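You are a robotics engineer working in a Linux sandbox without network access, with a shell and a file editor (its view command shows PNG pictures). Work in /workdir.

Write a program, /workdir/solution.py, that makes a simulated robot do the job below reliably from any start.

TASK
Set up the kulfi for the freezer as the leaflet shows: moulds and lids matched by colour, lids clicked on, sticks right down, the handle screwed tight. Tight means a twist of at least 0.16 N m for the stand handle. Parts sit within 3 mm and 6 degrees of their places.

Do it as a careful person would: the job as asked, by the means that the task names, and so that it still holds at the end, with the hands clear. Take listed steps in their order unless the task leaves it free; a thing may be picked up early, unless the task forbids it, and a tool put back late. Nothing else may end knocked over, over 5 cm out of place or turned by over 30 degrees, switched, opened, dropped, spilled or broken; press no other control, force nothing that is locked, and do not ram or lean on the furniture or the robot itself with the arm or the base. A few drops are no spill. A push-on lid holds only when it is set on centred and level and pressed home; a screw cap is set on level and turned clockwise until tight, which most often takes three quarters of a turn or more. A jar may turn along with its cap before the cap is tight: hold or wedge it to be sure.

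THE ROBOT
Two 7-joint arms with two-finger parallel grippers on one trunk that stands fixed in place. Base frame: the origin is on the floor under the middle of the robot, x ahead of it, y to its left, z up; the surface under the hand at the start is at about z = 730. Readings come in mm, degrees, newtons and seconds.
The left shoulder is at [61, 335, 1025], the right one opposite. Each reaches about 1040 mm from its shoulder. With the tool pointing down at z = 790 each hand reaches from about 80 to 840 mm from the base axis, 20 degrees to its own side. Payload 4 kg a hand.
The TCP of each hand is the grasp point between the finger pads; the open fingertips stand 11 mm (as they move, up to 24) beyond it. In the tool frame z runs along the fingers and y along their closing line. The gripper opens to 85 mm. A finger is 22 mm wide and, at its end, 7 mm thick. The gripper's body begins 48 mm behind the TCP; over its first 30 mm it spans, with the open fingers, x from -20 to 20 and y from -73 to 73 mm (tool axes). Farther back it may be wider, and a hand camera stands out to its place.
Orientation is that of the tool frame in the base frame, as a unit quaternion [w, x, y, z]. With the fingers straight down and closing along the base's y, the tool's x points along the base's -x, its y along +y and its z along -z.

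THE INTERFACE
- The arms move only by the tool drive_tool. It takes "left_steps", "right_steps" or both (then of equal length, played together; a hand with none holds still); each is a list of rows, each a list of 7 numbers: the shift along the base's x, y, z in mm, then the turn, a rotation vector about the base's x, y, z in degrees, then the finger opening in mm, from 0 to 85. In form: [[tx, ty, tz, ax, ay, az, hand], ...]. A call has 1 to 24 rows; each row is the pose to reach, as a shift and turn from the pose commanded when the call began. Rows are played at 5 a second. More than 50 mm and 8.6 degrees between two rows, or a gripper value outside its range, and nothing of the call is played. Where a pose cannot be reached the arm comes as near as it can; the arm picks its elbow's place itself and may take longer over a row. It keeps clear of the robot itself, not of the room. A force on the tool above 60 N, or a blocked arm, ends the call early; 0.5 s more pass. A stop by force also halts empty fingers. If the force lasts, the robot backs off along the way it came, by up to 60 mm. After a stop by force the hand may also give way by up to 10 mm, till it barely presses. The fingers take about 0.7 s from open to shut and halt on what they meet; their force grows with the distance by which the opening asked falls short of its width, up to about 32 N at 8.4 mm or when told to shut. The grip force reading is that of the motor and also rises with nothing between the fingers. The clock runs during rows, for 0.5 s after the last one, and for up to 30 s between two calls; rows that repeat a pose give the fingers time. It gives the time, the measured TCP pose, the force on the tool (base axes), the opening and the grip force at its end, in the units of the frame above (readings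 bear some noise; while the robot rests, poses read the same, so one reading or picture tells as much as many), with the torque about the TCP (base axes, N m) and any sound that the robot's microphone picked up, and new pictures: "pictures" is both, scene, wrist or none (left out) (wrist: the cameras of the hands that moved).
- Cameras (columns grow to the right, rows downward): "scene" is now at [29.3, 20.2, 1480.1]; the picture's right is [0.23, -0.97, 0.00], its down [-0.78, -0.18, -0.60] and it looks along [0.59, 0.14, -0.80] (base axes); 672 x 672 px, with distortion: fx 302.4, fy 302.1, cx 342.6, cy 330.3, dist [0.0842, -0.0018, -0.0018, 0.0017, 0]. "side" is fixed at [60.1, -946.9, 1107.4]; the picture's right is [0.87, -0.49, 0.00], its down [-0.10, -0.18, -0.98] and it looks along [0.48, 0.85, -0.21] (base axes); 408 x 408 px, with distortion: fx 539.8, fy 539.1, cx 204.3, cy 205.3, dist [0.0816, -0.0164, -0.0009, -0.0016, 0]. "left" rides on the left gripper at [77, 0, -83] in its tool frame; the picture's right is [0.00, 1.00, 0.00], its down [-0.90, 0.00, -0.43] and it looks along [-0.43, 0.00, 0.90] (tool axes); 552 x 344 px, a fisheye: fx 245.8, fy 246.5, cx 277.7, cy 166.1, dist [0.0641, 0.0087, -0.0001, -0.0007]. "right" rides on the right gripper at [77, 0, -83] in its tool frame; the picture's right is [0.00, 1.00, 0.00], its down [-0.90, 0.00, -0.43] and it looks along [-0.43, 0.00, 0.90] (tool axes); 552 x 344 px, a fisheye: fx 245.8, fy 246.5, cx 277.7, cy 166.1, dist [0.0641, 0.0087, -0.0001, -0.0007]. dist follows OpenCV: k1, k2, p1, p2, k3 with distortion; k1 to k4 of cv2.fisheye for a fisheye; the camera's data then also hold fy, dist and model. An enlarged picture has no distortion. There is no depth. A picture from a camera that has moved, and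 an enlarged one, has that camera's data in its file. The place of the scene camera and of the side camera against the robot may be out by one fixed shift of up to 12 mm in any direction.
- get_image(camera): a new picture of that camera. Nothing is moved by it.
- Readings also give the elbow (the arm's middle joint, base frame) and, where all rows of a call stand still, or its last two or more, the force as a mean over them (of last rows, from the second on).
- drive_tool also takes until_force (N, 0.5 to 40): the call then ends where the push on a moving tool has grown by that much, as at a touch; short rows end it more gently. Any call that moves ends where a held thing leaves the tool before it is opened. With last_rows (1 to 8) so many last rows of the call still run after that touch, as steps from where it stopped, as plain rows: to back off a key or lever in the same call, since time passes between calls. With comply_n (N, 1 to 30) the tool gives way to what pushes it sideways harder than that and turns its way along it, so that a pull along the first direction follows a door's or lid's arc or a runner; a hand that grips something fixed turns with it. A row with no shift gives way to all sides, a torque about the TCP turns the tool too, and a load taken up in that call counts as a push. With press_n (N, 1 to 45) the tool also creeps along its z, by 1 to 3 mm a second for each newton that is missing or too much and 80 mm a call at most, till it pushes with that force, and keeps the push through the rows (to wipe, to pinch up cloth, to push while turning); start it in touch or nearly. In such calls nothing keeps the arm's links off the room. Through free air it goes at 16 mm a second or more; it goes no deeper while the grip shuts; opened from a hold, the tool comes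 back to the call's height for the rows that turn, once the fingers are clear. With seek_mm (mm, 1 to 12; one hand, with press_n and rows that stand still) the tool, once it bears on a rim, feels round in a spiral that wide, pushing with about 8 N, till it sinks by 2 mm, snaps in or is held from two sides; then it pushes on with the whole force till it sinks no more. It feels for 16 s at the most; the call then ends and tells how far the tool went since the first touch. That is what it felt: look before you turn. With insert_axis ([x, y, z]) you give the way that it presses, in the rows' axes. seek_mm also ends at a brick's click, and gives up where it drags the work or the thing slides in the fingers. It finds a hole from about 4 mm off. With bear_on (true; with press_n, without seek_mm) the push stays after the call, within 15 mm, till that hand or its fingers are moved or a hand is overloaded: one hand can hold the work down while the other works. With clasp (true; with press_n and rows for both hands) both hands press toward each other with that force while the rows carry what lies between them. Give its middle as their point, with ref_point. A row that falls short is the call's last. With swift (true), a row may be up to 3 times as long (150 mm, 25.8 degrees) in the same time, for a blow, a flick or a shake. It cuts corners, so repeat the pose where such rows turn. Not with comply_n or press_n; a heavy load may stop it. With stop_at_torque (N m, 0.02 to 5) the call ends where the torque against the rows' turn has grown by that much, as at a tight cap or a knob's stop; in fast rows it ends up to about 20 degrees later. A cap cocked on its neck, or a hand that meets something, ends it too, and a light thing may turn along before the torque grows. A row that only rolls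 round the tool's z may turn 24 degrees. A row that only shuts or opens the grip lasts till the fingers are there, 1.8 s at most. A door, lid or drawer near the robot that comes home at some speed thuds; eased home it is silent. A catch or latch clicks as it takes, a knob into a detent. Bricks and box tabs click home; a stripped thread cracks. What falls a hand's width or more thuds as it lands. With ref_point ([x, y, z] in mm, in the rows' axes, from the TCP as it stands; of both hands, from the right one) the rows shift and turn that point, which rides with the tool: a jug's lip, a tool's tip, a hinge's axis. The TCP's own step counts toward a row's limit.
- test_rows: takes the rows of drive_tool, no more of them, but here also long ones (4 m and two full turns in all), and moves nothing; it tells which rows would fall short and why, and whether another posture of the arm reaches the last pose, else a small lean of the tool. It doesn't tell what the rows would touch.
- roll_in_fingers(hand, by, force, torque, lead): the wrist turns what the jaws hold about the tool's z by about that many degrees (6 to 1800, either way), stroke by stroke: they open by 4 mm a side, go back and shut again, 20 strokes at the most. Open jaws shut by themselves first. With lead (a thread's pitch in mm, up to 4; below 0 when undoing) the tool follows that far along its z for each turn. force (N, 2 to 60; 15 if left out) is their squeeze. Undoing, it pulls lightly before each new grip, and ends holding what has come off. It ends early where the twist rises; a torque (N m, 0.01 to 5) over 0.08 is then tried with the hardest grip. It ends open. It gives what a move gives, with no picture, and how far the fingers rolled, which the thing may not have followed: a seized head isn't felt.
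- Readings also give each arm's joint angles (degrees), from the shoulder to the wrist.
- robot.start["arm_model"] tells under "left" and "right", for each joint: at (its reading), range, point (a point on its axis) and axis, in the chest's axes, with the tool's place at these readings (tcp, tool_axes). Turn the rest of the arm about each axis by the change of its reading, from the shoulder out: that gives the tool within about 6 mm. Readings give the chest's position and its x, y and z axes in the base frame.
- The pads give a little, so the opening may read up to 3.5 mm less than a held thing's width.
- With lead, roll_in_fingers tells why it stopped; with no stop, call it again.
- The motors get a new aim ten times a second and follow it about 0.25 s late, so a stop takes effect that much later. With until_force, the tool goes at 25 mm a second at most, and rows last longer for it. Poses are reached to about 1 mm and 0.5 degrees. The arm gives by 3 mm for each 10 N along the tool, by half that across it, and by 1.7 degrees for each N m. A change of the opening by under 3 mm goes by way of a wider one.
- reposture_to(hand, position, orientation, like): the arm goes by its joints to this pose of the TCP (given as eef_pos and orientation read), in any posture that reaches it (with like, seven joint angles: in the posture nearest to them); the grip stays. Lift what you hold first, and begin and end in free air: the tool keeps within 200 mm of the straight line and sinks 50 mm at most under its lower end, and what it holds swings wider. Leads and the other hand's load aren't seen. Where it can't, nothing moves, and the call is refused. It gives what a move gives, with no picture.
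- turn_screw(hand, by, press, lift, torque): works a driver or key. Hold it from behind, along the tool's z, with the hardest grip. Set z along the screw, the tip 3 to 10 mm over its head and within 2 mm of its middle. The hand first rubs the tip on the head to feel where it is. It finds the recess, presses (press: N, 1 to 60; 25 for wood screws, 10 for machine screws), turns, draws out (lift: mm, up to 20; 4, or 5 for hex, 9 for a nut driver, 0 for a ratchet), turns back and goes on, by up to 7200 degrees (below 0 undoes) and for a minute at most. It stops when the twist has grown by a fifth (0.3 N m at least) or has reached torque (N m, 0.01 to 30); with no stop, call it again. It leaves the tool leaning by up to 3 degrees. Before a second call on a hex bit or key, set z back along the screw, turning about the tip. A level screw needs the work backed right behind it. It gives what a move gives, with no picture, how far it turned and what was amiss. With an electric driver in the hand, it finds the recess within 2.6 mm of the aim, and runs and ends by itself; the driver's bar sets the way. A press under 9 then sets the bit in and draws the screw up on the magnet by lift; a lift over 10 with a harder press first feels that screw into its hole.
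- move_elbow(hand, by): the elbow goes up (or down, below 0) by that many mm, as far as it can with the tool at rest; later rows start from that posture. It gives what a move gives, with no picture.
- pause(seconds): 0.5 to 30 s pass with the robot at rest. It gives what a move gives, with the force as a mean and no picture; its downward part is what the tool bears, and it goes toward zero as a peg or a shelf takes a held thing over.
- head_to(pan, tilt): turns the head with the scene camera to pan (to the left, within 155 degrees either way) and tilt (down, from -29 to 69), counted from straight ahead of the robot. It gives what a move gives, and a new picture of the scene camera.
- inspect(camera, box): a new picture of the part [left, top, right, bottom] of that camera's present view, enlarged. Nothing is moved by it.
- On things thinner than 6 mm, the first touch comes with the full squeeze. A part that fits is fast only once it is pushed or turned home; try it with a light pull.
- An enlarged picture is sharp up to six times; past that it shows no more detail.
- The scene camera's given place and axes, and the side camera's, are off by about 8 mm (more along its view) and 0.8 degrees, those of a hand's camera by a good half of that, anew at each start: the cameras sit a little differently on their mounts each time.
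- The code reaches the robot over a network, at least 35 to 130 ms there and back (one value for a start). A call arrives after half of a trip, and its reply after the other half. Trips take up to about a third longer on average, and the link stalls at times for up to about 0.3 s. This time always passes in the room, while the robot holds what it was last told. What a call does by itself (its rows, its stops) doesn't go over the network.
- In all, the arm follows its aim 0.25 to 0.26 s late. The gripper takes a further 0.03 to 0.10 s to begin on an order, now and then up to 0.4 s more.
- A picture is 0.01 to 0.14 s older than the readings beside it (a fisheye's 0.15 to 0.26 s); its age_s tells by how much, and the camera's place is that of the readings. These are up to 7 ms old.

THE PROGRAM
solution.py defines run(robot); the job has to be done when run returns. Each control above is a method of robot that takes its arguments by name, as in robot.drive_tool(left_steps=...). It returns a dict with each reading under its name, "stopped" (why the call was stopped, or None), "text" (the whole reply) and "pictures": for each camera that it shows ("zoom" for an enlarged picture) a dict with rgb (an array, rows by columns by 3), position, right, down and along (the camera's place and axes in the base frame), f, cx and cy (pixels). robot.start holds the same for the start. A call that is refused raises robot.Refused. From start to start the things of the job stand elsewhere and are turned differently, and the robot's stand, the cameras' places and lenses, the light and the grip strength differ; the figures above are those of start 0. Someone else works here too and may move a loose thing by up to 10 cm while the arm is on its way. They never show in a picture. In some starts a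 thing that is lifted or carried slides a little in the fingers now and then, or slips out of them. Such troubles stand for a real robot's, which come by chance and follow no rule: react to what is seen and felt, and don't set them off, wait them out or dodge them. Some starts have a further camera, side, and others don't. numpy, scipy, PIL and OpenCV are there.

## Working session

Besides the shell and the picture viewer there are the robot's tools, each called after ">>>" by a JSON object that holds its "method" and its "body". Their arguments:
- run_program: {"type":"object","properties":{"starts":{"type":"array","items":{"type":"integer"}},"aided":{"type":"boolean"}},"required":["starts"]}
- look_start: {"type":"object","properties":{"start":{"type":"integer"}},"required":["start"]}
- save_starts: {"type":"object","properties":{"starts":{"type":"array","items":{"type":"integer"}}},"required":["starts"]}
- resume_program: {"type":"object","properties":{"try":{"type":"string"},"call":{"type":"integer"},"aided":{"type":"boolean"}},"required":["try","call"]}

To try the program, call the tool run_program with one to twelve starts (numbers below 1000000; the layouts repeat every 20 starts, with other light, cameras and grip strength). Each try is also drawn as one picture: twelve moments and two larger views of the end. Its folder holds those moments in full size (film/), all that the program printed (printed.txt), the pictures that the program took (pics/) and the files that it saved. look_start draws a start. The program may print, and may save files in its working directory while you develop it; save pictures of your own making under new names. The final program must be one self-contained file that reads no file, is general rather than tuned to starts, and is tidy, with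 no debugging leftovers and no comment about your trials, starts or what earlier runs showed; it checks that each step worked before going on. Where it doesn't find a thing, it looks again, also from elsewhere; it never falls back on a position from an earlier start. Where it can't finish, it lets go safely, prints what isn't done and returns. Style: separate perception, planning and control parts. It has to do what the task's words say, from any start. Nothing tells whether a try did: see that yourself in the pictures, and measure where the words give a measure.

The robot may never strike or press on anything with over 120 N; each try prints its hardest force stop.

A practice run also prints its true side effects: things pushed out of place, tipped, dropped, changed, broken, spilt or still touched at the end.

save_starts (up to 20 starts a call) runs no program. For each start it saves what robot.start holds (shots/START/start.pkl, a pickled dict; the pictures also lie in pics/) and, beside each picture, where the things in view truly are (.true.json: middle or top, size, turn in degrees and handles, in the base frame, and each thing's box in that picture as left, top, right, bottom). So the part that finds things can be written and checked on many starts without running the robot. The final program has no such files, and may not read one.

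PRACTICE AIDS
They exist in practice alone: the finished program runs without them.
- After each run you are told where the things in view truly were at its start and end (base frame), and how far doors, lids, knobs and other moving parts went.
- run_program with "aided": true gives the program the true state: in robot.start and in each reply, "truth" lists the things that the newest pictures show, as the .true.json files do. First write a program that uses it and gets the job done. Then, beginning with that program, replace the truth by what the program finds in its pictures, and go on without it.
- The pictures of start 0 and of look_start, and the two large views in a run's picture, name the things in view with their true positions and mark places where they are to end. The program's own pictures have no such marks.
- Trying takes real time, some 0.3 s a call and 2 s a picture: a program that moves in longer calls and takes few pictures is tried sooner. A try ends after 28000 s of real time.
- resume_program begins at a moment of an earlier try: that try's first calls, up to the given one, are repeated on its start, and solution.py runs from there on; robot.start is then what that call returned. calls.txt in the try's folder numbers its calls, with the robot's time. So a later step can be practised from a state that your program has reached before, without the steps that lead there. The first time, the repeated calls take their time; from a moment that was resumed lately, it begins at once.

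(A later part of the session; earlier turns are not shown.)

View /workdir/shots/0/pics/000_scene.png

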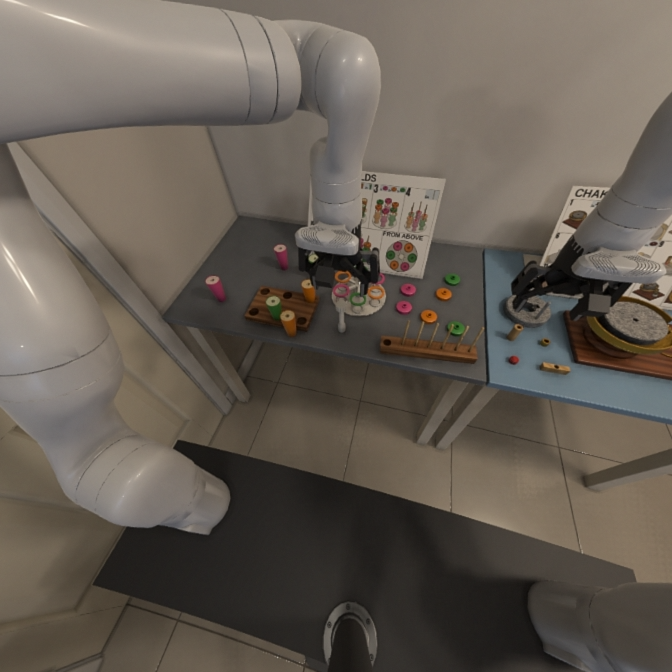

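```bash
cd /workdir; mkdir -p dev/v; cat > dev/mont.py <<'EOF'
import cv2, numpy as np, sys
def mont(paths, out, cols, crop=None, scale=1):
    ims=[]
    for p in paths:
        im=cv2.imread(p)
        if crop: im=im[crop[1]:crop[3],crop[0]:crop[2]]
        im=cv2.resize(im,None,fx=scale,fy=scale,interpolation=cv2.INTER_CUBIC)
        cv2.putText(im,p[-28:],(3,14),0,0.45,(0,255,255),1)
        ims.append(im)
    h=max(i.shape[0] for i in ims); w=max(i.shape[1] for i in ims)
    rows=(len(ims)+cols-1)//cols
    M=np.zeros((rows*h,cols*w,3),np.uint8)
    for k,i in enumerate(ims):
        M[k//cols*h:k//cols*h+i.shape[0],k%cols*w:k%cols*w+i.shape[1]]=i
    cv2.imwrite(out,M)
if __name__=='__main__':
    mont(sys.argv[4:],sys.argv[1],int(sys.argv[2]),None,float(sys.argv[3]))
EOF
python3 -c "
import sys; sys.path.insert(0,'dev')
from mont import *
mont([f'shots/{i}/pics/000_scene.png' for i in range(10)],'dev/v/a.png',3,(100,130,600,420),1.3)
mont([f'shots/{i}/pics/000_scene.png' for i in range(10,20)],'dev/v/b.png',3,(100,130,600,420),1.3)
"
python3 - <<'EOF'
import json,glob,pickle
for s in range(20):
    T={}
    for f in glob.glob(f'/workdir/shots/{s}/pics/*.true.json'):
        for t in json.load(open(f))['things']:
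            T[(t['name'],tuple(t['centre']))]=t
    st=pickle.load(open(f'/workdir/shots/{s}/start.pkl','rb'))
    print('==',s,st['left_eef_pos'],st['right_eef_pos'],st['head pan, tilt'],list(st['pictures']), st['chest position'])
    for k in sorted(T):
        t=T[k]
        if 'stick' in k[0]: continue
        print('   ',t['name'],t['centre'],t['size'],t['yaw'],t['tilt'],t['foot_top_z'], {a:b for a,b in t.items() if a not in ('name','centre','size','yaw','tilt','foot_top_z','box')})
    print('    sticks',[ (k[1],T[k]['tilt']) for k in sorted(T) if 'stick' in k[0]])
EOF
```

```text
== 0 [440.0, 133.6, 1053.4] [484.7, -246.2, 1031.1] [13.3, 53.0] ['scene', 'right', 'left', 'side'] [-0.0, -0.1, 1024.8]
    green kulfi mould [560.0, 368.0, 779.0] [41.0, 41.0, 88.0] -90.0 0 [735.0, 823.0] {}
    green kulfi mould [772.0, 306.0, 774.0] [41.0, 41.0, 88.0] -155.0 0 [730.0, 818.0] {}
    green mould lid [646.0, -167.0, 739.0] [48.0, 48.0, 19.0] -171.0 0 [730.0, 749.0] {}
    kulfi stand [721.0, 145.0, 764.0] [180.0, 180.0, 68.0] 9.0 0 [730.0, 798.0] {}
    orange kulfi mould [522.0, 311.0, 774.0] [41.0, 41.0, 88.0] 8.0 0 [730.0, 818.0] {}
    orange kulfi mould [650.0, 290.0, 779.0] [41.0, 41.0, 88.0] -90.0 0 [735.0, 823.0] {}
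    orange mould lid [674.0, -86.0, 739.0] [48.0, 48.0, 19.0] 165.0 0 [730.0, 749.0] {}
    pink kulfi mould [603.0, 582.0, 774.0] [41.0, 41.0, 88.0] 21.0 0 [730.0, 818.0] {}
    pink kulfi mould [794.0, 434.0, 774.0] [41.0, 41.0, 88.0] -21.0 0 [730.0, 818.0] {}
    pink mould lid [776.0, -11.0, 739.0] [48.0, 48.0, 19.0] -37.0 0 [730.0, 749.0] {}
    sticks [((542.0, -19.0, 798.0), 2), ((546.0, -55.0, 798.0), 2), ((549.0, -91.0, 798.0), 2), ((553.0, -127.0, 798.0), 2), ((556.0, -162.0, 798.0), 2), ((560.0, -198.0, 798.0), 2)]
== 1 [474.3, 265.3, 1060.8] [517.6, -165.5, 1029.4] [18.6, 48.7] ['scene', 'right', 'left', 'side'] [0.0, -0.2, 1024.9]
    green kulfi mould [560.0, 468.0, 779.0] [41.0, 41.0, 88.0] -90.0 0 [735.0, 823.0] {}
    green kulfi mould [753.0, 452.0, 774.0] [41.0, 41.0, 88.0] -180.0 0 [730.0, 818.0] {}
    green mould lid [706.0, -91.0, 739.0] [48.0, 48.0, 19.0] 165.0 0 [730.0, 749.0] {}
    kulfi stand [690.0, 253.0, 764.0] [180.0, 180.0, 68.0] -87.0 0 [730.0, 798.0] {}
    orange kulfi mould [517.0, 408.0, 774.0] [41.0, 41.0, 88.0] -79.0 0 [730.0, 818.0] {}
    orange kulfi mould [650.0, 390.0, 779.0] [41.0, 41.0, 88.0] -90.0 0 [735.0, 823.0] {}
    orange mould lid [672.0, 17.0, 739.0] [48.0, 48.0, 19.0] 147.0 0 [730.0, 749.0] {}
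    pink kulfi mould [521.0, 568.0, 774.0] [41.0, 41.0, 88.0] 178.0 0 [730.0, 818.0] {}
    pink kulfi mould [724.0, 577.0, 774.0] [41.0, 41.0, 88.0] 75.0 0 [730.0, 818.0] {}
    pink mould lid [741.0, 101.0, 739.0] [48.0, 48.0, 19.0] 163.0 0 [730.0, 749.0] {}
    sticks [((551.0, -80.0, 798.0), 2), ((551.0, -44.0, 798.0), 2), ((551.0, -8.0, 798.0), 2), ((552.0, 28.0, 798.0), 2), ((552.0, 65.0, 798.0), 2), ((552.0, 100.0, 798.0), 2)]
== 2 [453.5, 75.5, 1033.4] [555.6, -401.2, 995.6] [6.0, 49.1] ['scene', 'right', 'left', 'side'] [0.2, 0.0, 1024.7]
    green kulfi mould [560.0, 318.0, 779.0] [41.0, 41.0, 88.0] -90.0 0 [735.0, 823.0] {}
    green kulfi mould [650.0, 318.0, 779.0] [41.0, 41.0, 88.0] -90.0 0 [735.0, 823.0] {}
    green mould lid [670.0, -248.0, 739.0] [48.0, 48.0, 19.0] -72.0 0 [730.0, 749.0] {}
    kulfi stand [694.0, 95.0, 764.0] [180.0, 180.0, 68.0] -91.0 0 [730.0, 798.0] {}
    orange kulfi mould [545.0, 160.0, 774.0] [41.0, 41.0, 88.0] 106.0 0 [730.0, 818.0] {}
    orange kulfi mould [717.0, 254.0, 774.0] [41.0, 41.0, 88.0] -77.0 0 [730.0, 818.0] {}
    orange mould lid [633.0, -171.0, 739.0] [48.0, 48.0, 19.0] -177.0 0 [730.0, 749.0] {}
    pink kulfi mould [530.0, 484.0, 774.0] [41.0, 41.0, 88.0] 147.0 0 [730.0, 818.0] {}
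    pink kulfi mould [773.0, 369.0, 774.0] [41.0, 41.0, 88.0] 30.0 0 [730.0, 818.0] {}
    pink mould lid [782.0, -63.0, 739.0] [48.0, 48.0, 19.0] -53.0 0 [730.0, 749.0] {}
    sticks [((544.0, -69.0, 798.0), 2), ((546.0, -105.0, 798.0), 2), ((549.0, -141.0, 798.0), 2), ((551.0, -177.0, 798.0), 2), ((553.0, -212.0, 798.0), 2), ((555.0, -248.0, 798.0), 2)]
== 3 [457.6, 45.0, 985.8] [524.1, -344.1, 979.3] [5.2, 50.8] ['scene', 'right', 'left', 'side'] [-0.0, 0.0, 1024.8]
    green kulfi mould [547.0, 258.0, 779.0] [41.0, 41.0, 88.0] -91.0 0 [735.0, 823.0] {}
    green kulfi mould [637.0, 256.0, 779.0] [41.0, 41.0, 88.0] -91.0 0 [735.0, 823.0] {}
    green mould lid [704.0, -295.0, 739.0] [48.0, 48.0, 19.0] -42.0 0 [730.0, 749.0] {}
    kulfi stand [690.0, 40.0, 764.0] [180.0, 180.0, 68.0] -90.0 0 [730.0, 798.0] {}
    orange kulfi mould [546.0, 180.0, 779.0] [41.0, 41.0, 88.0] -91.0 0 [735.0, 823.0] {}
    orange kulfi mould [718.0, 248.0, 774.0] [41.0, 41.0, 88.0] -87.0 0 [730.0, 818.0] {}
    orange mould lid [681.0, -207.0, 739.0] [48.0, 48.0, 19.0] 175.0 0 [730.0, 749.0] {}
    pink kulfi mould [598.0, 430.0, 774.0] [41.0, 41.0, 88.0] 115.0 0 [730.0, 818.0] {}
    pink kulfi mould [718.0, 332.0, 774.0] [41.0, 41.0, 88.0] 134.0 0 [730.0, 818.0] {}
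    pink mould lid [752.0, -114.0, 739.0] [48.0, 48.0, 19.0] 176.0 0 [730.0, 749.0] {}
    sticks [((546.0, -121.0, 798.0), 2), ((549.0, -157.0, 798.0), 2), ((552.0, -193.0, 798.0), 2), ((554.0, -228.0, 798.0), 2), ((557.0, -264.0, 798.0), 2), ((560.0, -300.0, 798.0), 2)]
== 4 [516.5, 168.8, 982.7] [500.4, -212.2, 1034.0] [18.5, 44.1] ['scene', 'right', 'left', 'side'] [-0.3, -0.0, 1024.7]
    green kulfi mould [594.0, 423.0, 779.0] [41.0, 41.0, 88.0] -82.0 0 [735.0, 823.0] {}
    green kulfi mould [773.0, 462.0, 774.0] [41.0, 41.0, 88.0] -20.0 0 [730.0, 818.0] {}
    green mould lid [764.0, -147.0, 739.0] [48.0, 48.0, 19.0] 160.0 0 [730.0, 749.0] {}
    kulfi stand [732.0, 189.0, 764.0] [180.0, 180.0, 68.0] -90.0 0 [730.0, 798.0] {}
    orange kulfi mould [604.0, 345.0, 779.0] [41.0, 41.0, 88.0] -82.0 0 [735.0, 823.0] {}
    orange kulfi mould [693.0, 357.0, 779.0] [41.0, 41.0, 88.0] -82.0 0 [735.0, 823.0] {}
    orange mould lid [688.0, -34.0, 739.0] [48.0, 48.0, 19.0] -171.0 0 [730.0, 749.0] {}
    pink kulfi mould [583.0, 500.0, 779.0] [41.0, 41.0, 88.0] -82.0 0 [735.0, 823.0] {}
    pink kulfi mould [631.0, 640.0, 774.0] [41.0, 41.0, 88.0] -133.0 0 [730.0, 818.0] {}
    pink mould lid [781.0, 28.0, 739.0] [48.0, 48.0, 19.0] 176.0 0 [730.0, 749.0] {}
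    sticks [((585.0, -160.0, 798.0), 2), ((590.0, -124.0, 798.0), 2), ((595.0, -89.0, 798.0), 2), ((600.0, -53.0, 798.0), 2), ((605.0, -18.0, 798.0), 2), ((610.0, 18.0, 798.0), 2)]
== 5 [514.4, 175.7, 1004.0] [450.6, -304.4, 1053.8] [12.3, 46.1] ['scene', 'right', 'left', 'side'] [0.1, 0.2, 1024.8]
    green kulfi mould [549.0, 298.0, 779.0] [41.0, 41.0, 88.0] -85.0 0 [735.0, 823.0] {}
    green kulfi mould [739.0, 378.0, 774.0] [41.0, 41.0, 88.0] -12.0 0 [730.0, 818.0] {}
    green mould lid [668.0, -226.0, 739.0] [48.0, 48.0, 19.0] -59.0 0 [730.0, 749.0] {}
    kulfi stand [697.0, 81.0, 764.0] [180.0, 180.0, 68.0] -94.0 0 [730.0, 798.0] {}
    orange kulfi mould [555.0, 220.0, 779.0] [41.0, 41.0, 88.0] -85.0 0 [735.0, 823.0] {}
    orange kulfi mould [645.0, 227.0, 779.0] [41.0, 41.0, 88.0] -85.0 0 [735.0, 823.0] {}
    orange mould lid [650.0, -142.0, 739.0] [48.0, 48.0, 19.0] -173.0 0 [730.0, 749.0] {}
    pink kulfi mould [600.0, 461.0, 774.0] [41.0, 41.0, 88.0] 126.0 0 [730.0, 818.0] {}
    pink kulfi mould [737.0, 498.0, 774.0] [41.0, 41.0, 88.0] 51.0 0 [730.0, 818.0] {}
    pink mould lid [763.0, -65.0, 739.0] [48.0, 48.0, 19.0] 175.0 0 [730.0, 749.0] {}
    sticks [((543.0, -39.0, 798.0), 2), ((544.0, -111.0, 798.0), 2), ((544.0, -75.0, 798.0), 2), ((545.0, -183.0, 798.0), 2), ((545.0, -147.0, 798.0), 2), ((546.0, -219.0, 798.0), 2)]
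== 6 [516.9, 167.4, 1032.5] [489.4, -236.3, 1017.6] [9.0, 58.1] ['scene', 'right', 'left', 'side'] [-0.2, -0.0, 1024.7]
    green kulfi mould [558.0, 361.0, 779.0] [41.0, 41.0, 88.0] -90.0 0 [735.0, 823.0] {}
    green kulfi mould [717.0, 402.0, 774.0] [41.0, 41.0, 88.0] 24.0 0 [730.0, 818.0] {}
    green mould lid [690.0, -194.0, 739.0] [48.0, 48.0, 19.0] -81.0 0 [730.0, 749.0] {}
    kulfi stand [695.0, 133.0, 764.0] [180.0, 180.0, 68.0] -86.0 0 [730.0, 798.0] {}
    orange kulfi mould [558.0, 283.0, 779.0] [41.0, 41.0, 88.0] -90.0 0 [735.0, 823.0] {}
    orange kulfi mould [754.0, 292.0, 774.0] [41.0, 41.0, 88.0] 39.0 0 [730.0, 818.0] {}
    orange mould lid [639.0, -105.0, 739.0] [48.0, 48.0, 19.0] -170.0 0 [730.0, 749.0] {}
    pink kulfi mould [548.0, 494.0, 774.0] [41.0, 41.0, 88.0] -61.0 0 [730.0, 818.0] {}
    pink kulfi mould [766.0, 559.0, 774.0] [41.0, 41.0, 88.0] 59.0 0 [730.0, 818.0] {}
    pink mould lid [747.0, -21.0, 739.0] [48.0, 48.0, 19.0] 167.0 0 [730.0, 749.0] {}
    sticks [((559.0, -177.0, 798.0), 2), ((559.0, -141.0, 798.0), 2), ((559.0, -105.0, 798.0), 2), ((559.0, -69.0, 798.0), 2), ((559.0, -33.0, 798.0), 2), ((559.0, 3.0, 798.0), 2)]
== 7 [447.1, 107.4, 1052.9] [482.4, -250.2, 1003.0] [6.2, 54.1] ['scene', 'right', 'left', 'side'] [-0.0, 0.0, 1024.8]
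    green kulfi mould [551.0, 300.0, 779.0] [41.0, 41.0, 88.0] -88.0 0 [735.0, 823.0] {}
    green kulfi mould [719.0, 351.0, 774.0] [41.0, 41.0, 88.0] -136.0 0 [730.0, 818.0] {}
    green mould lid [656.0, -239.0, 739.0] [48.0, 48.0, 19.0] -164.0 0 [730.0, 749.0] {}
    kulfi stand [690.0, 90.0, 764.0] [180.0, 180.0, 68.0] -91.0 0 [730.0, 798.0] {}
    orange kulfi mould [554.0, 222.0, 779.0] [41.0, 41.0, 88.0] -88.0 0 [735.0, 823.0] {}
    orange kulfi mould [725.0, 240.0, 774.0] [41.0, 41.0, 88.0] 17.0 0 [730.0, 818.0] {}
    orange mould lid [623.0, -166.0, 739.0] [48.0, 48.0, 19.0] -7.0 0 [730.0, 749.0] {}
    pink kulfi mould [566.0, 480.0, 774.0] [41.0, 41.0, 88.0] 175.0 0 [730.0, 818.0] {}
    pink kulfi mould [651.0, 486.0, 774.0] [41.0, 41.0, 88.0] 33.0 0 [730.0, 818.0] {}
    pink mould lid [746.0, -63.0, 739.0] [48.0, 48.0, 19.0] 169.0 0 [730.0, 749.0] {}
    sticks [((537.0, -255.0, 798.0), 2), ((539.0, -219.0, 798.0), 2), ((542.0, -183.0, 798.0), 2), ((545.0, -147.0, 798.0), 2), ((547.0, -111.0, 798.0), 2), ((550.0, -75.0, 798.0), 2)]
== 8 [486.5, 241.7, 1050.7] [435.0, -148.6, 1081.2] [15.6, 48.3] ['scene', 'right', 'left', 'side'] [0.0, 0.0, 1024.7]
    green kulfi mould [560.0, 468.0, 779.0] [41.0, 41.0, 88.0] -90.0 0 [735.0, 823.0] {}
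    green kulfi mould [755.0, 464.0, 774.0] [41.0, 41.0, 88.0] 172.0 0 [730.0, 818.0] {}
    green mould lid [675.0, -98.0, 739.0] [48.0, 48.0, 19.0] -133.0 0 [730.0, 749.0] {}
    kulfi stand [722.0, 255.0, 764.0] [180.0, 180.0, 68.0] 93.0 0 [730.0, 798.0] {}
    orange kulfi mould [560.0, 390.0, 779.0] [41.0, 41.0, 88.0] -90.0 0 [735.0, 823.0] {}
    orange kulfi mould [650.0, 390.0, 779.0] [41.0, 41.0, 88.0] -90.0 0 [735.0, 823.0] {}
    orange mould lid [647.0, 11.0, 739.0] [48.0, 48.0, 19.0] -170.0 0 [730.0, 749.0] {}
    pink kulfi mould [583.0, 627.0, 774.0] [41.0, 41.0, 88.0] 158.0 0 [730.0, 818.0] {}
    pink kulfi mould [669.0, 583.0, 774.0] [41.0, 41.0, 88.0] -22.0 0 [730.0, 818.0] {}
    pink mould lid [743.0, 77.0, 739.0] [48.0, 48.0, 19.0] 113.0 0 [730.0, 749.0] {}
    sticks [((538.0, 77.0, 798.0), 2), ((542.0, 41.0, 798.0), 2), ((546.0, 6.0, 798.0), 2), ((550.0, -30.0, 798.0), 2), ((554.0, -66.0, 798.0), 2), ((558.0, -102.0, 798.0), 2)]
== 9 [527.2, 339.0, 1014.1] [516.3, -169.1, 1025.2] [25.0, 44.1] ['scene', 'right', 'left', 'side'] [-0.1, -0.0, 1024.7]
    green kulfi mould [560.0, 468.0, 779.0] [41.0, 41.0, 88.0] -90.0 0 [735.0, 823.0] {}
    green kulfi mould [650.0, 468.0, 779.0] [41.0, 41.0, 88.0] -90.0 0 [735.0, 823.0] {}
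    green mould lid [654.0, -93.0, 739.0] [48.0, 48.0, 19.0] -109.0 0 [730.0, 749.0] {}
    kulfi stand [690.0, 240.0, 764.0] [180.0, 180.0, 68.0] -90.0 0 [730.0, 798.0] {}
    orange kulfi mould [554.0, 285.0, 774.0] [41.0, 41.0, 88.0] 29.0 0 [730.0, 818.0] {}
    orange kulfi mould [650.0, 390.0, 779.0] [41.0, 41.0, 88.0] -90.0 0 [735.0, 823.0] {}
    orange mould lid [670.0, 12.0, 739.0] [48.0, 48.0, 19.0] -66.0 0 [730.0, 749.0] {}
    pink kulfi mould [625.0, 623.0, 774.0] [41.0, 41.0, 88.0] -9.0 0 [730.0, 818.0] {}
    pink kulfi mould [741.0, 427.0, 774.0] [41.0, 41.0, 88.0] -114.0 0 [730.0, 818.0] {}
    pink mould lid [757.0, 78.0, 739.0] [48.0, 48.0, 19.0] 16.0 0 [730.0, 749.0] {}
    sticks [((576.0, -109.0, 798.0), 2), ((578.0, -73.0, 798.0), 2), ((580.0, -37.0, 798.0), 2), ((581.0, -1.0, 798.0), 2), ((583.0, 35.0, 798.0), 2), ((585.0, 71.0, 798.0), 2)]
== 10 [526.6, 134.0, 1027.1] [480.4, -254.2, 1020.8] [11.6, 45.0] ['scene', 'right', 'left', 'side'] [0.2, 0.1, 1024.8]
    green kulfi mould [513.0, 394.0, 774.0] [41.0, 41.0, 88.0] 71.0 0 [730.0, 818.0] {}
    green kulfi mould [681.0, 415.0, 774.0] [41.0, 41.0, 88.0] 65.0 0 [730.0, 818.0] {}
    green mould lid [682.0, -234.0, 739.0] [48.0, 48.0, 19.0] 48.0 0 [730.0, 749.0] {}
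    kulfi stand [720.0, 148.0, 764.0] [180.0, 180.0, 68.0] -97.0 0 [730.0, 798.0] {}
    orange kulfi mould [511.0, 298.0, 774.0] [41.0, 41.0, 88.0] 91.0 0 [730.0, 818.0] {}
    orange kulfi mould [729.0, 324.0, 774.0] [41.0, 41.0, 88.0] -86.0 0 [730.0, 818.0] {}
    orange mould lid [666.0, -116.0, 739.0] [48.0, 48.0, 19.0] -158.0 0 [730.0, 749.0] {}
    pink kulfi mould [554.0, 531.0, 774.0] [41.0, 41.0, 88.0] 74.0 0 [730.0, 818.0] {}
    pink kulfi mould [759.0, 509.0, 774.0] [41.0, 41.0, 88.0] 0.0 0 [730.0, 818.0] {}
    pink mould lid [747.0, -10.0, 739.0] [48.0, 48.0, 19.0] -130.0 0 [730.0, 749.0] {}
    sticks [((558.0, -33.0, 798.0), 2), ((563.0, -68.0, 798.0), 2), ((569.0, -104.0, 798.0), 2), ((574.0, -139.0, 798.0), 2), ((580.0, -175.0, 798.0), 2), ((585.0, -211.0, 798.0), 2)]
== 11 [444.8, 117.0, 1078.8] [420.8, -185.9, 1076.1] [8.9, 49.4] ['scene', 'right', 'left', 'side'] [-0.1, -0.0, 1024.8]
    green kulfi mould [531.0, 367.0, 779.0] [41.0, 41.0, 88.0] -92.0 0 [735.0, 823.0] {}
    green kulfi mould [761.0, 325.0, 774.0] [41.0, 41.0, 88.0] -143.0 0 [730.0, 818.0] {}
    green mould lid [679.0, -185.0, 739.0] [48.0, 48.0, 19.0] -100.0 0 [730.0, 749.0] {}
    kulfi stand [715.0, 136.0, 764.0] [180.0, 180.0, 68.0] -99.0 0 [730.0, 798.0] {}
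    orange kulfi mould [529.0, 289.0, 779.0] [41.0, 41.0, 88.0] -92.0 0 [735.0, 823.0] {}
    orange kulfi mould [619.0, 286.0, 779.0] [41.0, 41.0, 88.0] -92.0 0 [735.0, 823.0] {}
    orange mould lid [659.0, -89.0, 739.0] [48.0, 48.0, 19.0] 174.0 0 [730.0, 749.0] {}
    pink kulfi mould [534.0, 445.0, 779.0] [41.0, 41.0, 88.0] -92.0 0 [735.0, 823.0] {}
    pink kulfi mould [710.0, 419.0, 774.0] [41.0, 41.0, 88.0] 122.0 0 [730.0, 818.0] {}
    pink mould lid [774.0, -18.0, 739.0] [48.0, 48.0, 19.0] 167.0 0 [730.0, 749.0] {}
    sticks [((551.0, -15.0, 798.0), 2), ((554.0, -51.0, 798.0), 2), ((558.0, -87.0, 798.0), 2), ((562.0, -123.0, 798.0), 2), ((566.0, -158.0, 798.0), 2), ((570.0, -194.0, 798.0), 2)]
== 12 [520.1, 157.3, 1013.3] [505.1, -200.7, 997.3] [10.1, 51.2] ['scene', 'right', 'left', 'side'] [-0.1, -0.1, 1024.7]
    green kulfi mould [522.0, 373.0, 774.0] [41.0, 41.0, 88.0] -26.0 0 [730.0, 818.0] {}
    green kulfi mould [720.0, 399.0, 774.0] [41.0, 41.0, 88.0] 142.0 0 [730.0, 818.0] {}
    green mould lid [703.0, -182.0, 739.0] [48.0, 48.0, 19.0] 168.0 0 [730.0, 749.0] {}
    kulfi stand [690.0, 140.0, 764.0] [180.0, 180.0, 68.0] -90.0 0 [730.0, 798.0] {}
    orange kulfi mould [560.0, 290.0, 779.0] [41.0, 41.0, 88.0] -90.0 0 [735.0, 823.0] {}
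    orange kulfi mould [752.0, 274.0, 774.0] [41.0, 41.0, 88.0] 67.0 0 [730.0, 818.0] {}
    orange mould lid [643.0, -90.0, 739.0] [48.0, 48.0, 19.0] -168.0 0 [730.0, 749.0] {}
    pink kulfi mould [555.0, 485.0, 774.0] [41.0, 41.0, 88.0] 64.0 0 [730.0, 818.0] {}
    pink kulfi mould [715.0, 468.0, 774.0] [41.0, 41.0, 88.0] 3.0 0 [730.0, 818.0] {}
    pink mould lid [726.0, -22.0, 739.0] [48.0, 48.0, 19.0] 168.0 0 [730.0, 749.0] {}
    sticks [((556.0, -186.0, 798.0), 2), ((556.0, -150.0, 798.0), 2), ((556.0, -114.0, 798.0), 2), ((556.0, -78.0, 798.0), 2), ((556.0, -42.0, 798.0), 2), ((556.0, -6.0, 798.0), 2)]
== 13 [520.4, 155.8, 996.1] [502.7, -206.8, 1042.0] [11.5, 51.6] ['scene', 'right', 'left', 'side'] [-0.1, -0.2, 1024.9]
    green kulfi mould [560.0, 368.0, 779.0] [41.0, 41.0, 88.0] -90.0 0 [735.0, 823.0] {}
    green kulfi mould [728.0, 394.0, 774.0] [41.0, 41.0, 88.0] -149.0 0 [730.0, 818.0] {}
    green mould lid [622.0, -191.0, 739.0] [48.0, 48.0, 19.0] 84.0 0 [730.0, 749.0] {}
    kulfi stand [690.0, 140.0, 764.0] [180.0, 180.0, 68.0] -90.0 0 [730.0, 798.0] {}
    orange kulfi mould [560.0, 290.0, 779.0] [41.0, 41.0, 88.0] -90.0 0 [735.0, 823.0] {}
    orange kulfi mould [719.0, 295.0, 774.0] [41.0, 41.0, 88.0] 71.0 0 [730.0, 818.0] {}
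    orange mould lid [647.0, -118.0, 739.0] [48.0, 48.0, 19.0] 105.0 0 [730.0, 749.0] {}
    pink kulfi mould [569.0, 514.0, 774.0] [41.0, 41.0, 88.0] 70.0 0 [730.0, 818.0] {}
    pink kulfi mould [622.0, 589.0, 774.0] [41.0, 41.0, 88.0] -126.0 0 [730.0, 818.0] {}
    pink mould lid [748.0, -20.0, 739.0] [48.0, 48.0, 19.0] -93.0 0 [730.0, 749.0] {}
    sticks [((537.0, -22.0, 798.0), 2), ((540.0, -58.0, 798.0), 2), ((543.0, -94.0, 798.0), 2), ((546.0, -130.0, 798.0), 2), ((550.0, -166.0, 798.0), 2), ((553.0, -202.0, 798.0), 2)]
== 14 [503.1, 205.5, 1043.5] [502.5, -206.8, 1032.9] [8.5, 52.2] ['scene', 'right', 'left', 'side'] [0.1, -0.1, 1024.8]
    green kulfi mould [610.0, 368.0, 779.0] [41.0, 41.0, 88.0] -90.0 0 [735.0, 823.0] {}
    green kulfi mould [780.0, 337.0, 774.0] [41.0, 41.0, 88.0] 149.0 0 [730.0, 818.0] {}
    green mould lid [724.0, -177.0, 739.0] [48.0, 48.0, 19.0] -11.0 0 [730.0, 749.0] {}
    kulfi stand [749.0, 154.0, 764.0] [180.0, 180.0, 68.0] -87.0 0 [730.0, 798.0] {}
    orange kulfi mould [603.0, 226.0, 774.0] [41.0, 41.0, 88.0] -166.0 0 [730.0, 818.0] {}
    orange kulfi mould [700.0, 290.0, 779.0] [41.0, 41.0, 88.0] -90.0 0 [735.0, 823.0] {}
    orange mould lid [730.0, -102.0, 739.0] [48.0, 48.0, 19.0] -97.0 0 [730.0, 749.0] {}
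    pink kulfi mould [751.0, 520.0, 774.0] [41.0, 41.0, 88.0] 22.0 0 [730.0, 818.0] {}
    pink kulfi mould [767.0, 453.0, 774.0] [41.0, 41.0, 88.0] -98.0 0 [730.0, 818.0] {}
    pink mould lid [787.0, 8.0, 739.0] [48.0, 48.0, 19.0] 174.0 0 [730.0, 749.0] {}
    sticks [((593.0, -194.0, 798.0), 2), ((595.0, -158.0, 798.0), 2), ((597.0, -122.0, 798.0), 2), ((598.0, -86.0, 798.0), 2), ((600.0, -50.0, 798.0), 2), ((602.0, -14.0, 798.0), 2)]
== 15 [436.5, 144.4, 1049.1] [479.4, -255.4, 1001.4] [17.0, 45.4] ['scene', 'right', 'left', 'side'] [0.1, -0.0, 1024.8]
    green kulfi mould [595.0, 431.0, 779.0] [41.0, 41.0, 88.0] -98.0 0 [735.0, 823.0] {}
    green kulfi mould [684.0, 419.0, 779.0] [41.0, 41.0, 88.0] -98.0 0 [735.0, 823.0] {}
    green mould lid [704.0, -141.0, 739.0] [48.0, 48.0, 19.0] 165.0 0 [730.0, 749.0] {}
    kulfi stand [746.0, 193.0, 764.0] [180.0, 180.0, 68.0] -91.0 0 [730.0, 798.0] {}
    orange kulfi mould [584.0, 354.0, 779.0] [41.0, 41.0, 88.0] -98.0 0 [735.0, 823.0] {}
    orange kulfi mould [770.0, 361.0, 774.0] [41.0, 41.0, 88.0] 77.0 0 [730.0, 818.0] {}
    orange mould lid [688.0, -45.0, 739.0] [48.0, 48.0, 19.0] -159.0 0 [730.0, 749.0] {}
    pink kulfi mould [677.0, 601.0, 774.0] [41.0, 41.0, 88.0] -73.0 0 [730.0, 818.0] {}
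    pink kulfi mould [770.0, 601.0, 774.0] [41.0, 41.0, 88.0] 179.0 0 [730.0, 818.0] {}
    pink mould lid [822.0, 33.0, 739.0] [48.0, 48.0, 19.0] -168.0 0 [730.0, 749.0] {}
    sticks [((615.0, 24.0, 798.0), 2), ((616.0, -48.0, 798.0), 2), ((616.0, -12.0, 798.0), 2), ((617.0, -156.0, 798.0), 2), ((617.0, -120.0, 798.0), 2), ((617.0, -84.0, 798.0), 2)]
== 16 [474.2, 265.5, 999.7] [513.5, -177.6, 1005.2] [15.9, 49.0] ['scene', 'right', 'left', 'side'] [0.0, 0.1, 1024.6]
    green kulfi mould [542.0, 489.0, 779.0] [41.0, 41.0, 88.0] -94.0 0 [735.0, 823.0] {}
    green kulfi mould [710.0, 432.0, 774.0] [41.0, 41.0, 88.0] -45.0 0 [730.0, 818.0] {}
    green mould lid [690.0, -74.0, 739.0] [48.0, 48.0, 19.0] -108.0 0 [730.0, 749.0] {}
    kulfi stand [605.0, 244.0, 764.0] [180.0, 180.0, 68.0] 5.0 0 [730.0, 798.0] {}
    orange kulfi mould [537.0, 411.0, 779.0] [41.0, 41.0, 88.0] -94.0 0 [735.0, 823.0] {}
    orange kulfi mould [627.0, 405.0, 779.0] [41.0, 41.0, 88.0] -94.0 0 [735.0, 823.0] {}
    orange mould lid [641.0, 0.0, 739.0] [48.0, 48.0, 19.0] -175.0 0 [730.0, 749.0] {}
    pink kulfi mould [547.0, 567.0, 779.0] [41.0, 41.0, 88.0] -94.0 0 [735.0, 823.0] {}
    pink kulfi mould [677.0, 635.0, 774.0] [41.0, 41.0, 88.0] 157.0 0 [730.0, 818.0] {}
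    pink mould lid [757.0, 92.0, 739.0] [48.0, 48.0, 19.0] -10.0 0 [730.0, 749.0] {}
    sticks [((540.0, 69.0, 798.0), 2), ((541.0, 34.0, 798.0), 2), ((543.0, -3.0, 798.0), 2), ((544.0, -38.0, 798.0), 2), ((545.0, -74.0, 798.0), 2), ((546.0, -110.0, 798.0), 2)]
== 17 [502.8, 205.9, 981.0] [506.0, -198.7, 1008.4] [12.4, 57.4] ['scene', 'right', 'left', 'side'] [0.2, 0.1, 1024.9]
    green kulfi mould [560.0, 368.0, 779.0] [41.0, 41.0, 88.0] -90.0 0 [735.0, 823.0] {}
    green kulfi mould [650.0, 368.0, 779.0] [41.0, 41.0, 88.0] -90.0 0 [735.0, 823.0] {}
    green mould lid [725.0, -182.0, 739.0] [48.0, 48.0, 19.0] 113.0 0 [730.0, 749.0] {}
    kulfi stand [690.0, 140.0, 764.0] [180.0, 180.0, 68.0] -90.0 0 [730.0, 798.0] {}
    orange kulfi mould [549.0, 176.0, 774.0] [41.0, 41.0, 88.0] -159.0 0 [730.0, 818.0] {}
    orange kulfi mould [692.0, 273.0, 774.0] [41.0, 41.0, 88.0] -100.0 0 [730.0, 818.0] {}
    orange mould lid [631.0, -136.0, 739.0] [48.0, 48.0, 19.0] -167.0 0 [730.0, 749.0] {}
    pink kulfi mould [633.0, 538.0, 774.0] [41.0, 41.0, 88.0] 26.0 0 [730.0, 818.0] {}
    pink kulfi mould [754.0, 371.0, 774.0] [41.0, 41.0, 88.0] 165.0 0 [730.0, 818.0] {}
    pink mould lid [741.0, 3.0, 739.0] [48.0, 48.0, 19.0] -152.0 0 [730.0, 749.0] {}
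    sticks [((540.0, -199.0, 798.0), 2), ((542.0, -163.0, 798.0), 2), ((543.0, -127.0, 798.0), 2), ((545.0, -91.0, 798.0), 2), ((546.0, -55.0, 798.0), 2), ((548.0, -19.0, 798.0), 2)]
== 18 [475.0, 263.8, 1048.9] [535.0, -250.6, 995.2] [13.5, 53.1] ['scene', 'right', 'left', 'side'] [0.2, -0.1, 1024.8]
    green kulfi mould [554.0, 422.0, 779.0] [41.0, 41.0, 88.0] -88.0 0 [735.0, 823.0] {}
    green kulfi mould [644.0, 425.0, 779.0] [41.0, 41.0, 88.0] -88.0 0 [735.0, 823.0] {}
    green mould lid [641.0, -129.0, 739.0] [48.0, 48.0, 19.0] 140.0 0 [730.0, 749.0] {}
    kulfi stand [715.0, 207.0, 764.0] [180.0, 180.0, 68.0] -95.0 0 [730.0, 798.0] {}
    orange kulfi mould [557.0, 259.0, 774.0] [41.0, 41.0, 88.0] 76.0 0 [730.0, 818.0] {}
    orange kulfi mould [759.0, 407.0, 774.0] [41.0, 41.0, 88.0] 93.0 0 [730.0, 818.0] {}
    orange mould lid [617.0, -45.0, 739.0] [48.0, 48.0, 19.0] -177.0 0 [730.0, 749.0] {}
    pink kulfi mould [546.0, 540.0, 774.0] [41.0, 41.0, 88.0] 176.0 0 [730.0, 818.0] {}
    pink kulfi mould [667.0, 572.0, 774.0] [41.0, 41.0, 88.0] 119.0 0 [730.0, 818.0] {}
    pink mould lid [778.0, 32.0, 739.0] [48.0, 48.0, 19.0] 163.0 0 [730.0, 749.0] {}
    sticks [((544.0, -156.0, 798.0), 2), ((546.0, -120.0, 798.0), 2), ((547.0, -84.0, 798.0), 2), ((549.0, -48.0, 798.0), 2), ((551.0, -12.0, 798.0), 2), ((553.0, 24.0, 798.0), 2)]
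== 19 [491.0, 232.5, 992.5] [436.0, -146.3, 1046.3] [20.7, 49.1] ['scene', 'right', 'left', 'side'] [0.1, -0.2, 1024.7]
    green kulfi mould [515.0, 479.0, 774.0] [41.0, 41.0, 88.0] 164.0 0 [730.0, 818.0] {}
    green kulfi mould [705.0, 512.0, 774.0] [41.0, 41.0, 88.0] 15.0 0 [730.0, 818.0] {}
    green mould lid [668.0, -65.0, 739.0] [48.0, 48.0, 19.0] 18.0 0 [730.0, 749.0] {}
    kulfi stand [690.0, 240.0, 764.0] [180.0, 180.0, 68.0] -90.0 0 [730.0, 798.0] {}
    orange kulfi mould [512.0, 393.0, 774.0] [41.0, 41.0, 88.0] -95.0 0 [730.0, 818.0] {}
    orange kulfi mould [718.0, 387.0, 774.0] [41.0, 41.0, 88.0] -96.0 0 [730.0, 818.0] {}
    orange mould lid [672.0, 6.0, 739.0] [48.0, 48.0, 19.0] -176.0 0 [730.0, 749.0] {}
    pink kulfi mould [620.0, 622.0, 774.0] [41.0, 41.0, 88.0] 84.0 0 [730.0, 818.0] {}
    pink kulfi mould [789.0, 589.0, 774.0] [41.0, 41.0, 88.0] 36.0 0 [730.0, 818.0] {}
    pink mould lid [736.0, 105.0, 739.0] [48.0, 48.0, 19.0] -177.0 0 [730.0, 749.0] {}
    sticks [((572.0, 68.0, 798.0), 2), ((574.0, 32.0, 798.0), 2), ((576.0, -4.0, 798.0), 2), ((578.0, -39.0, 798.0), 2), ((580.0, -75.0, 798.0), 2), ((582.0, -111.0, 798.0), 2)]
```

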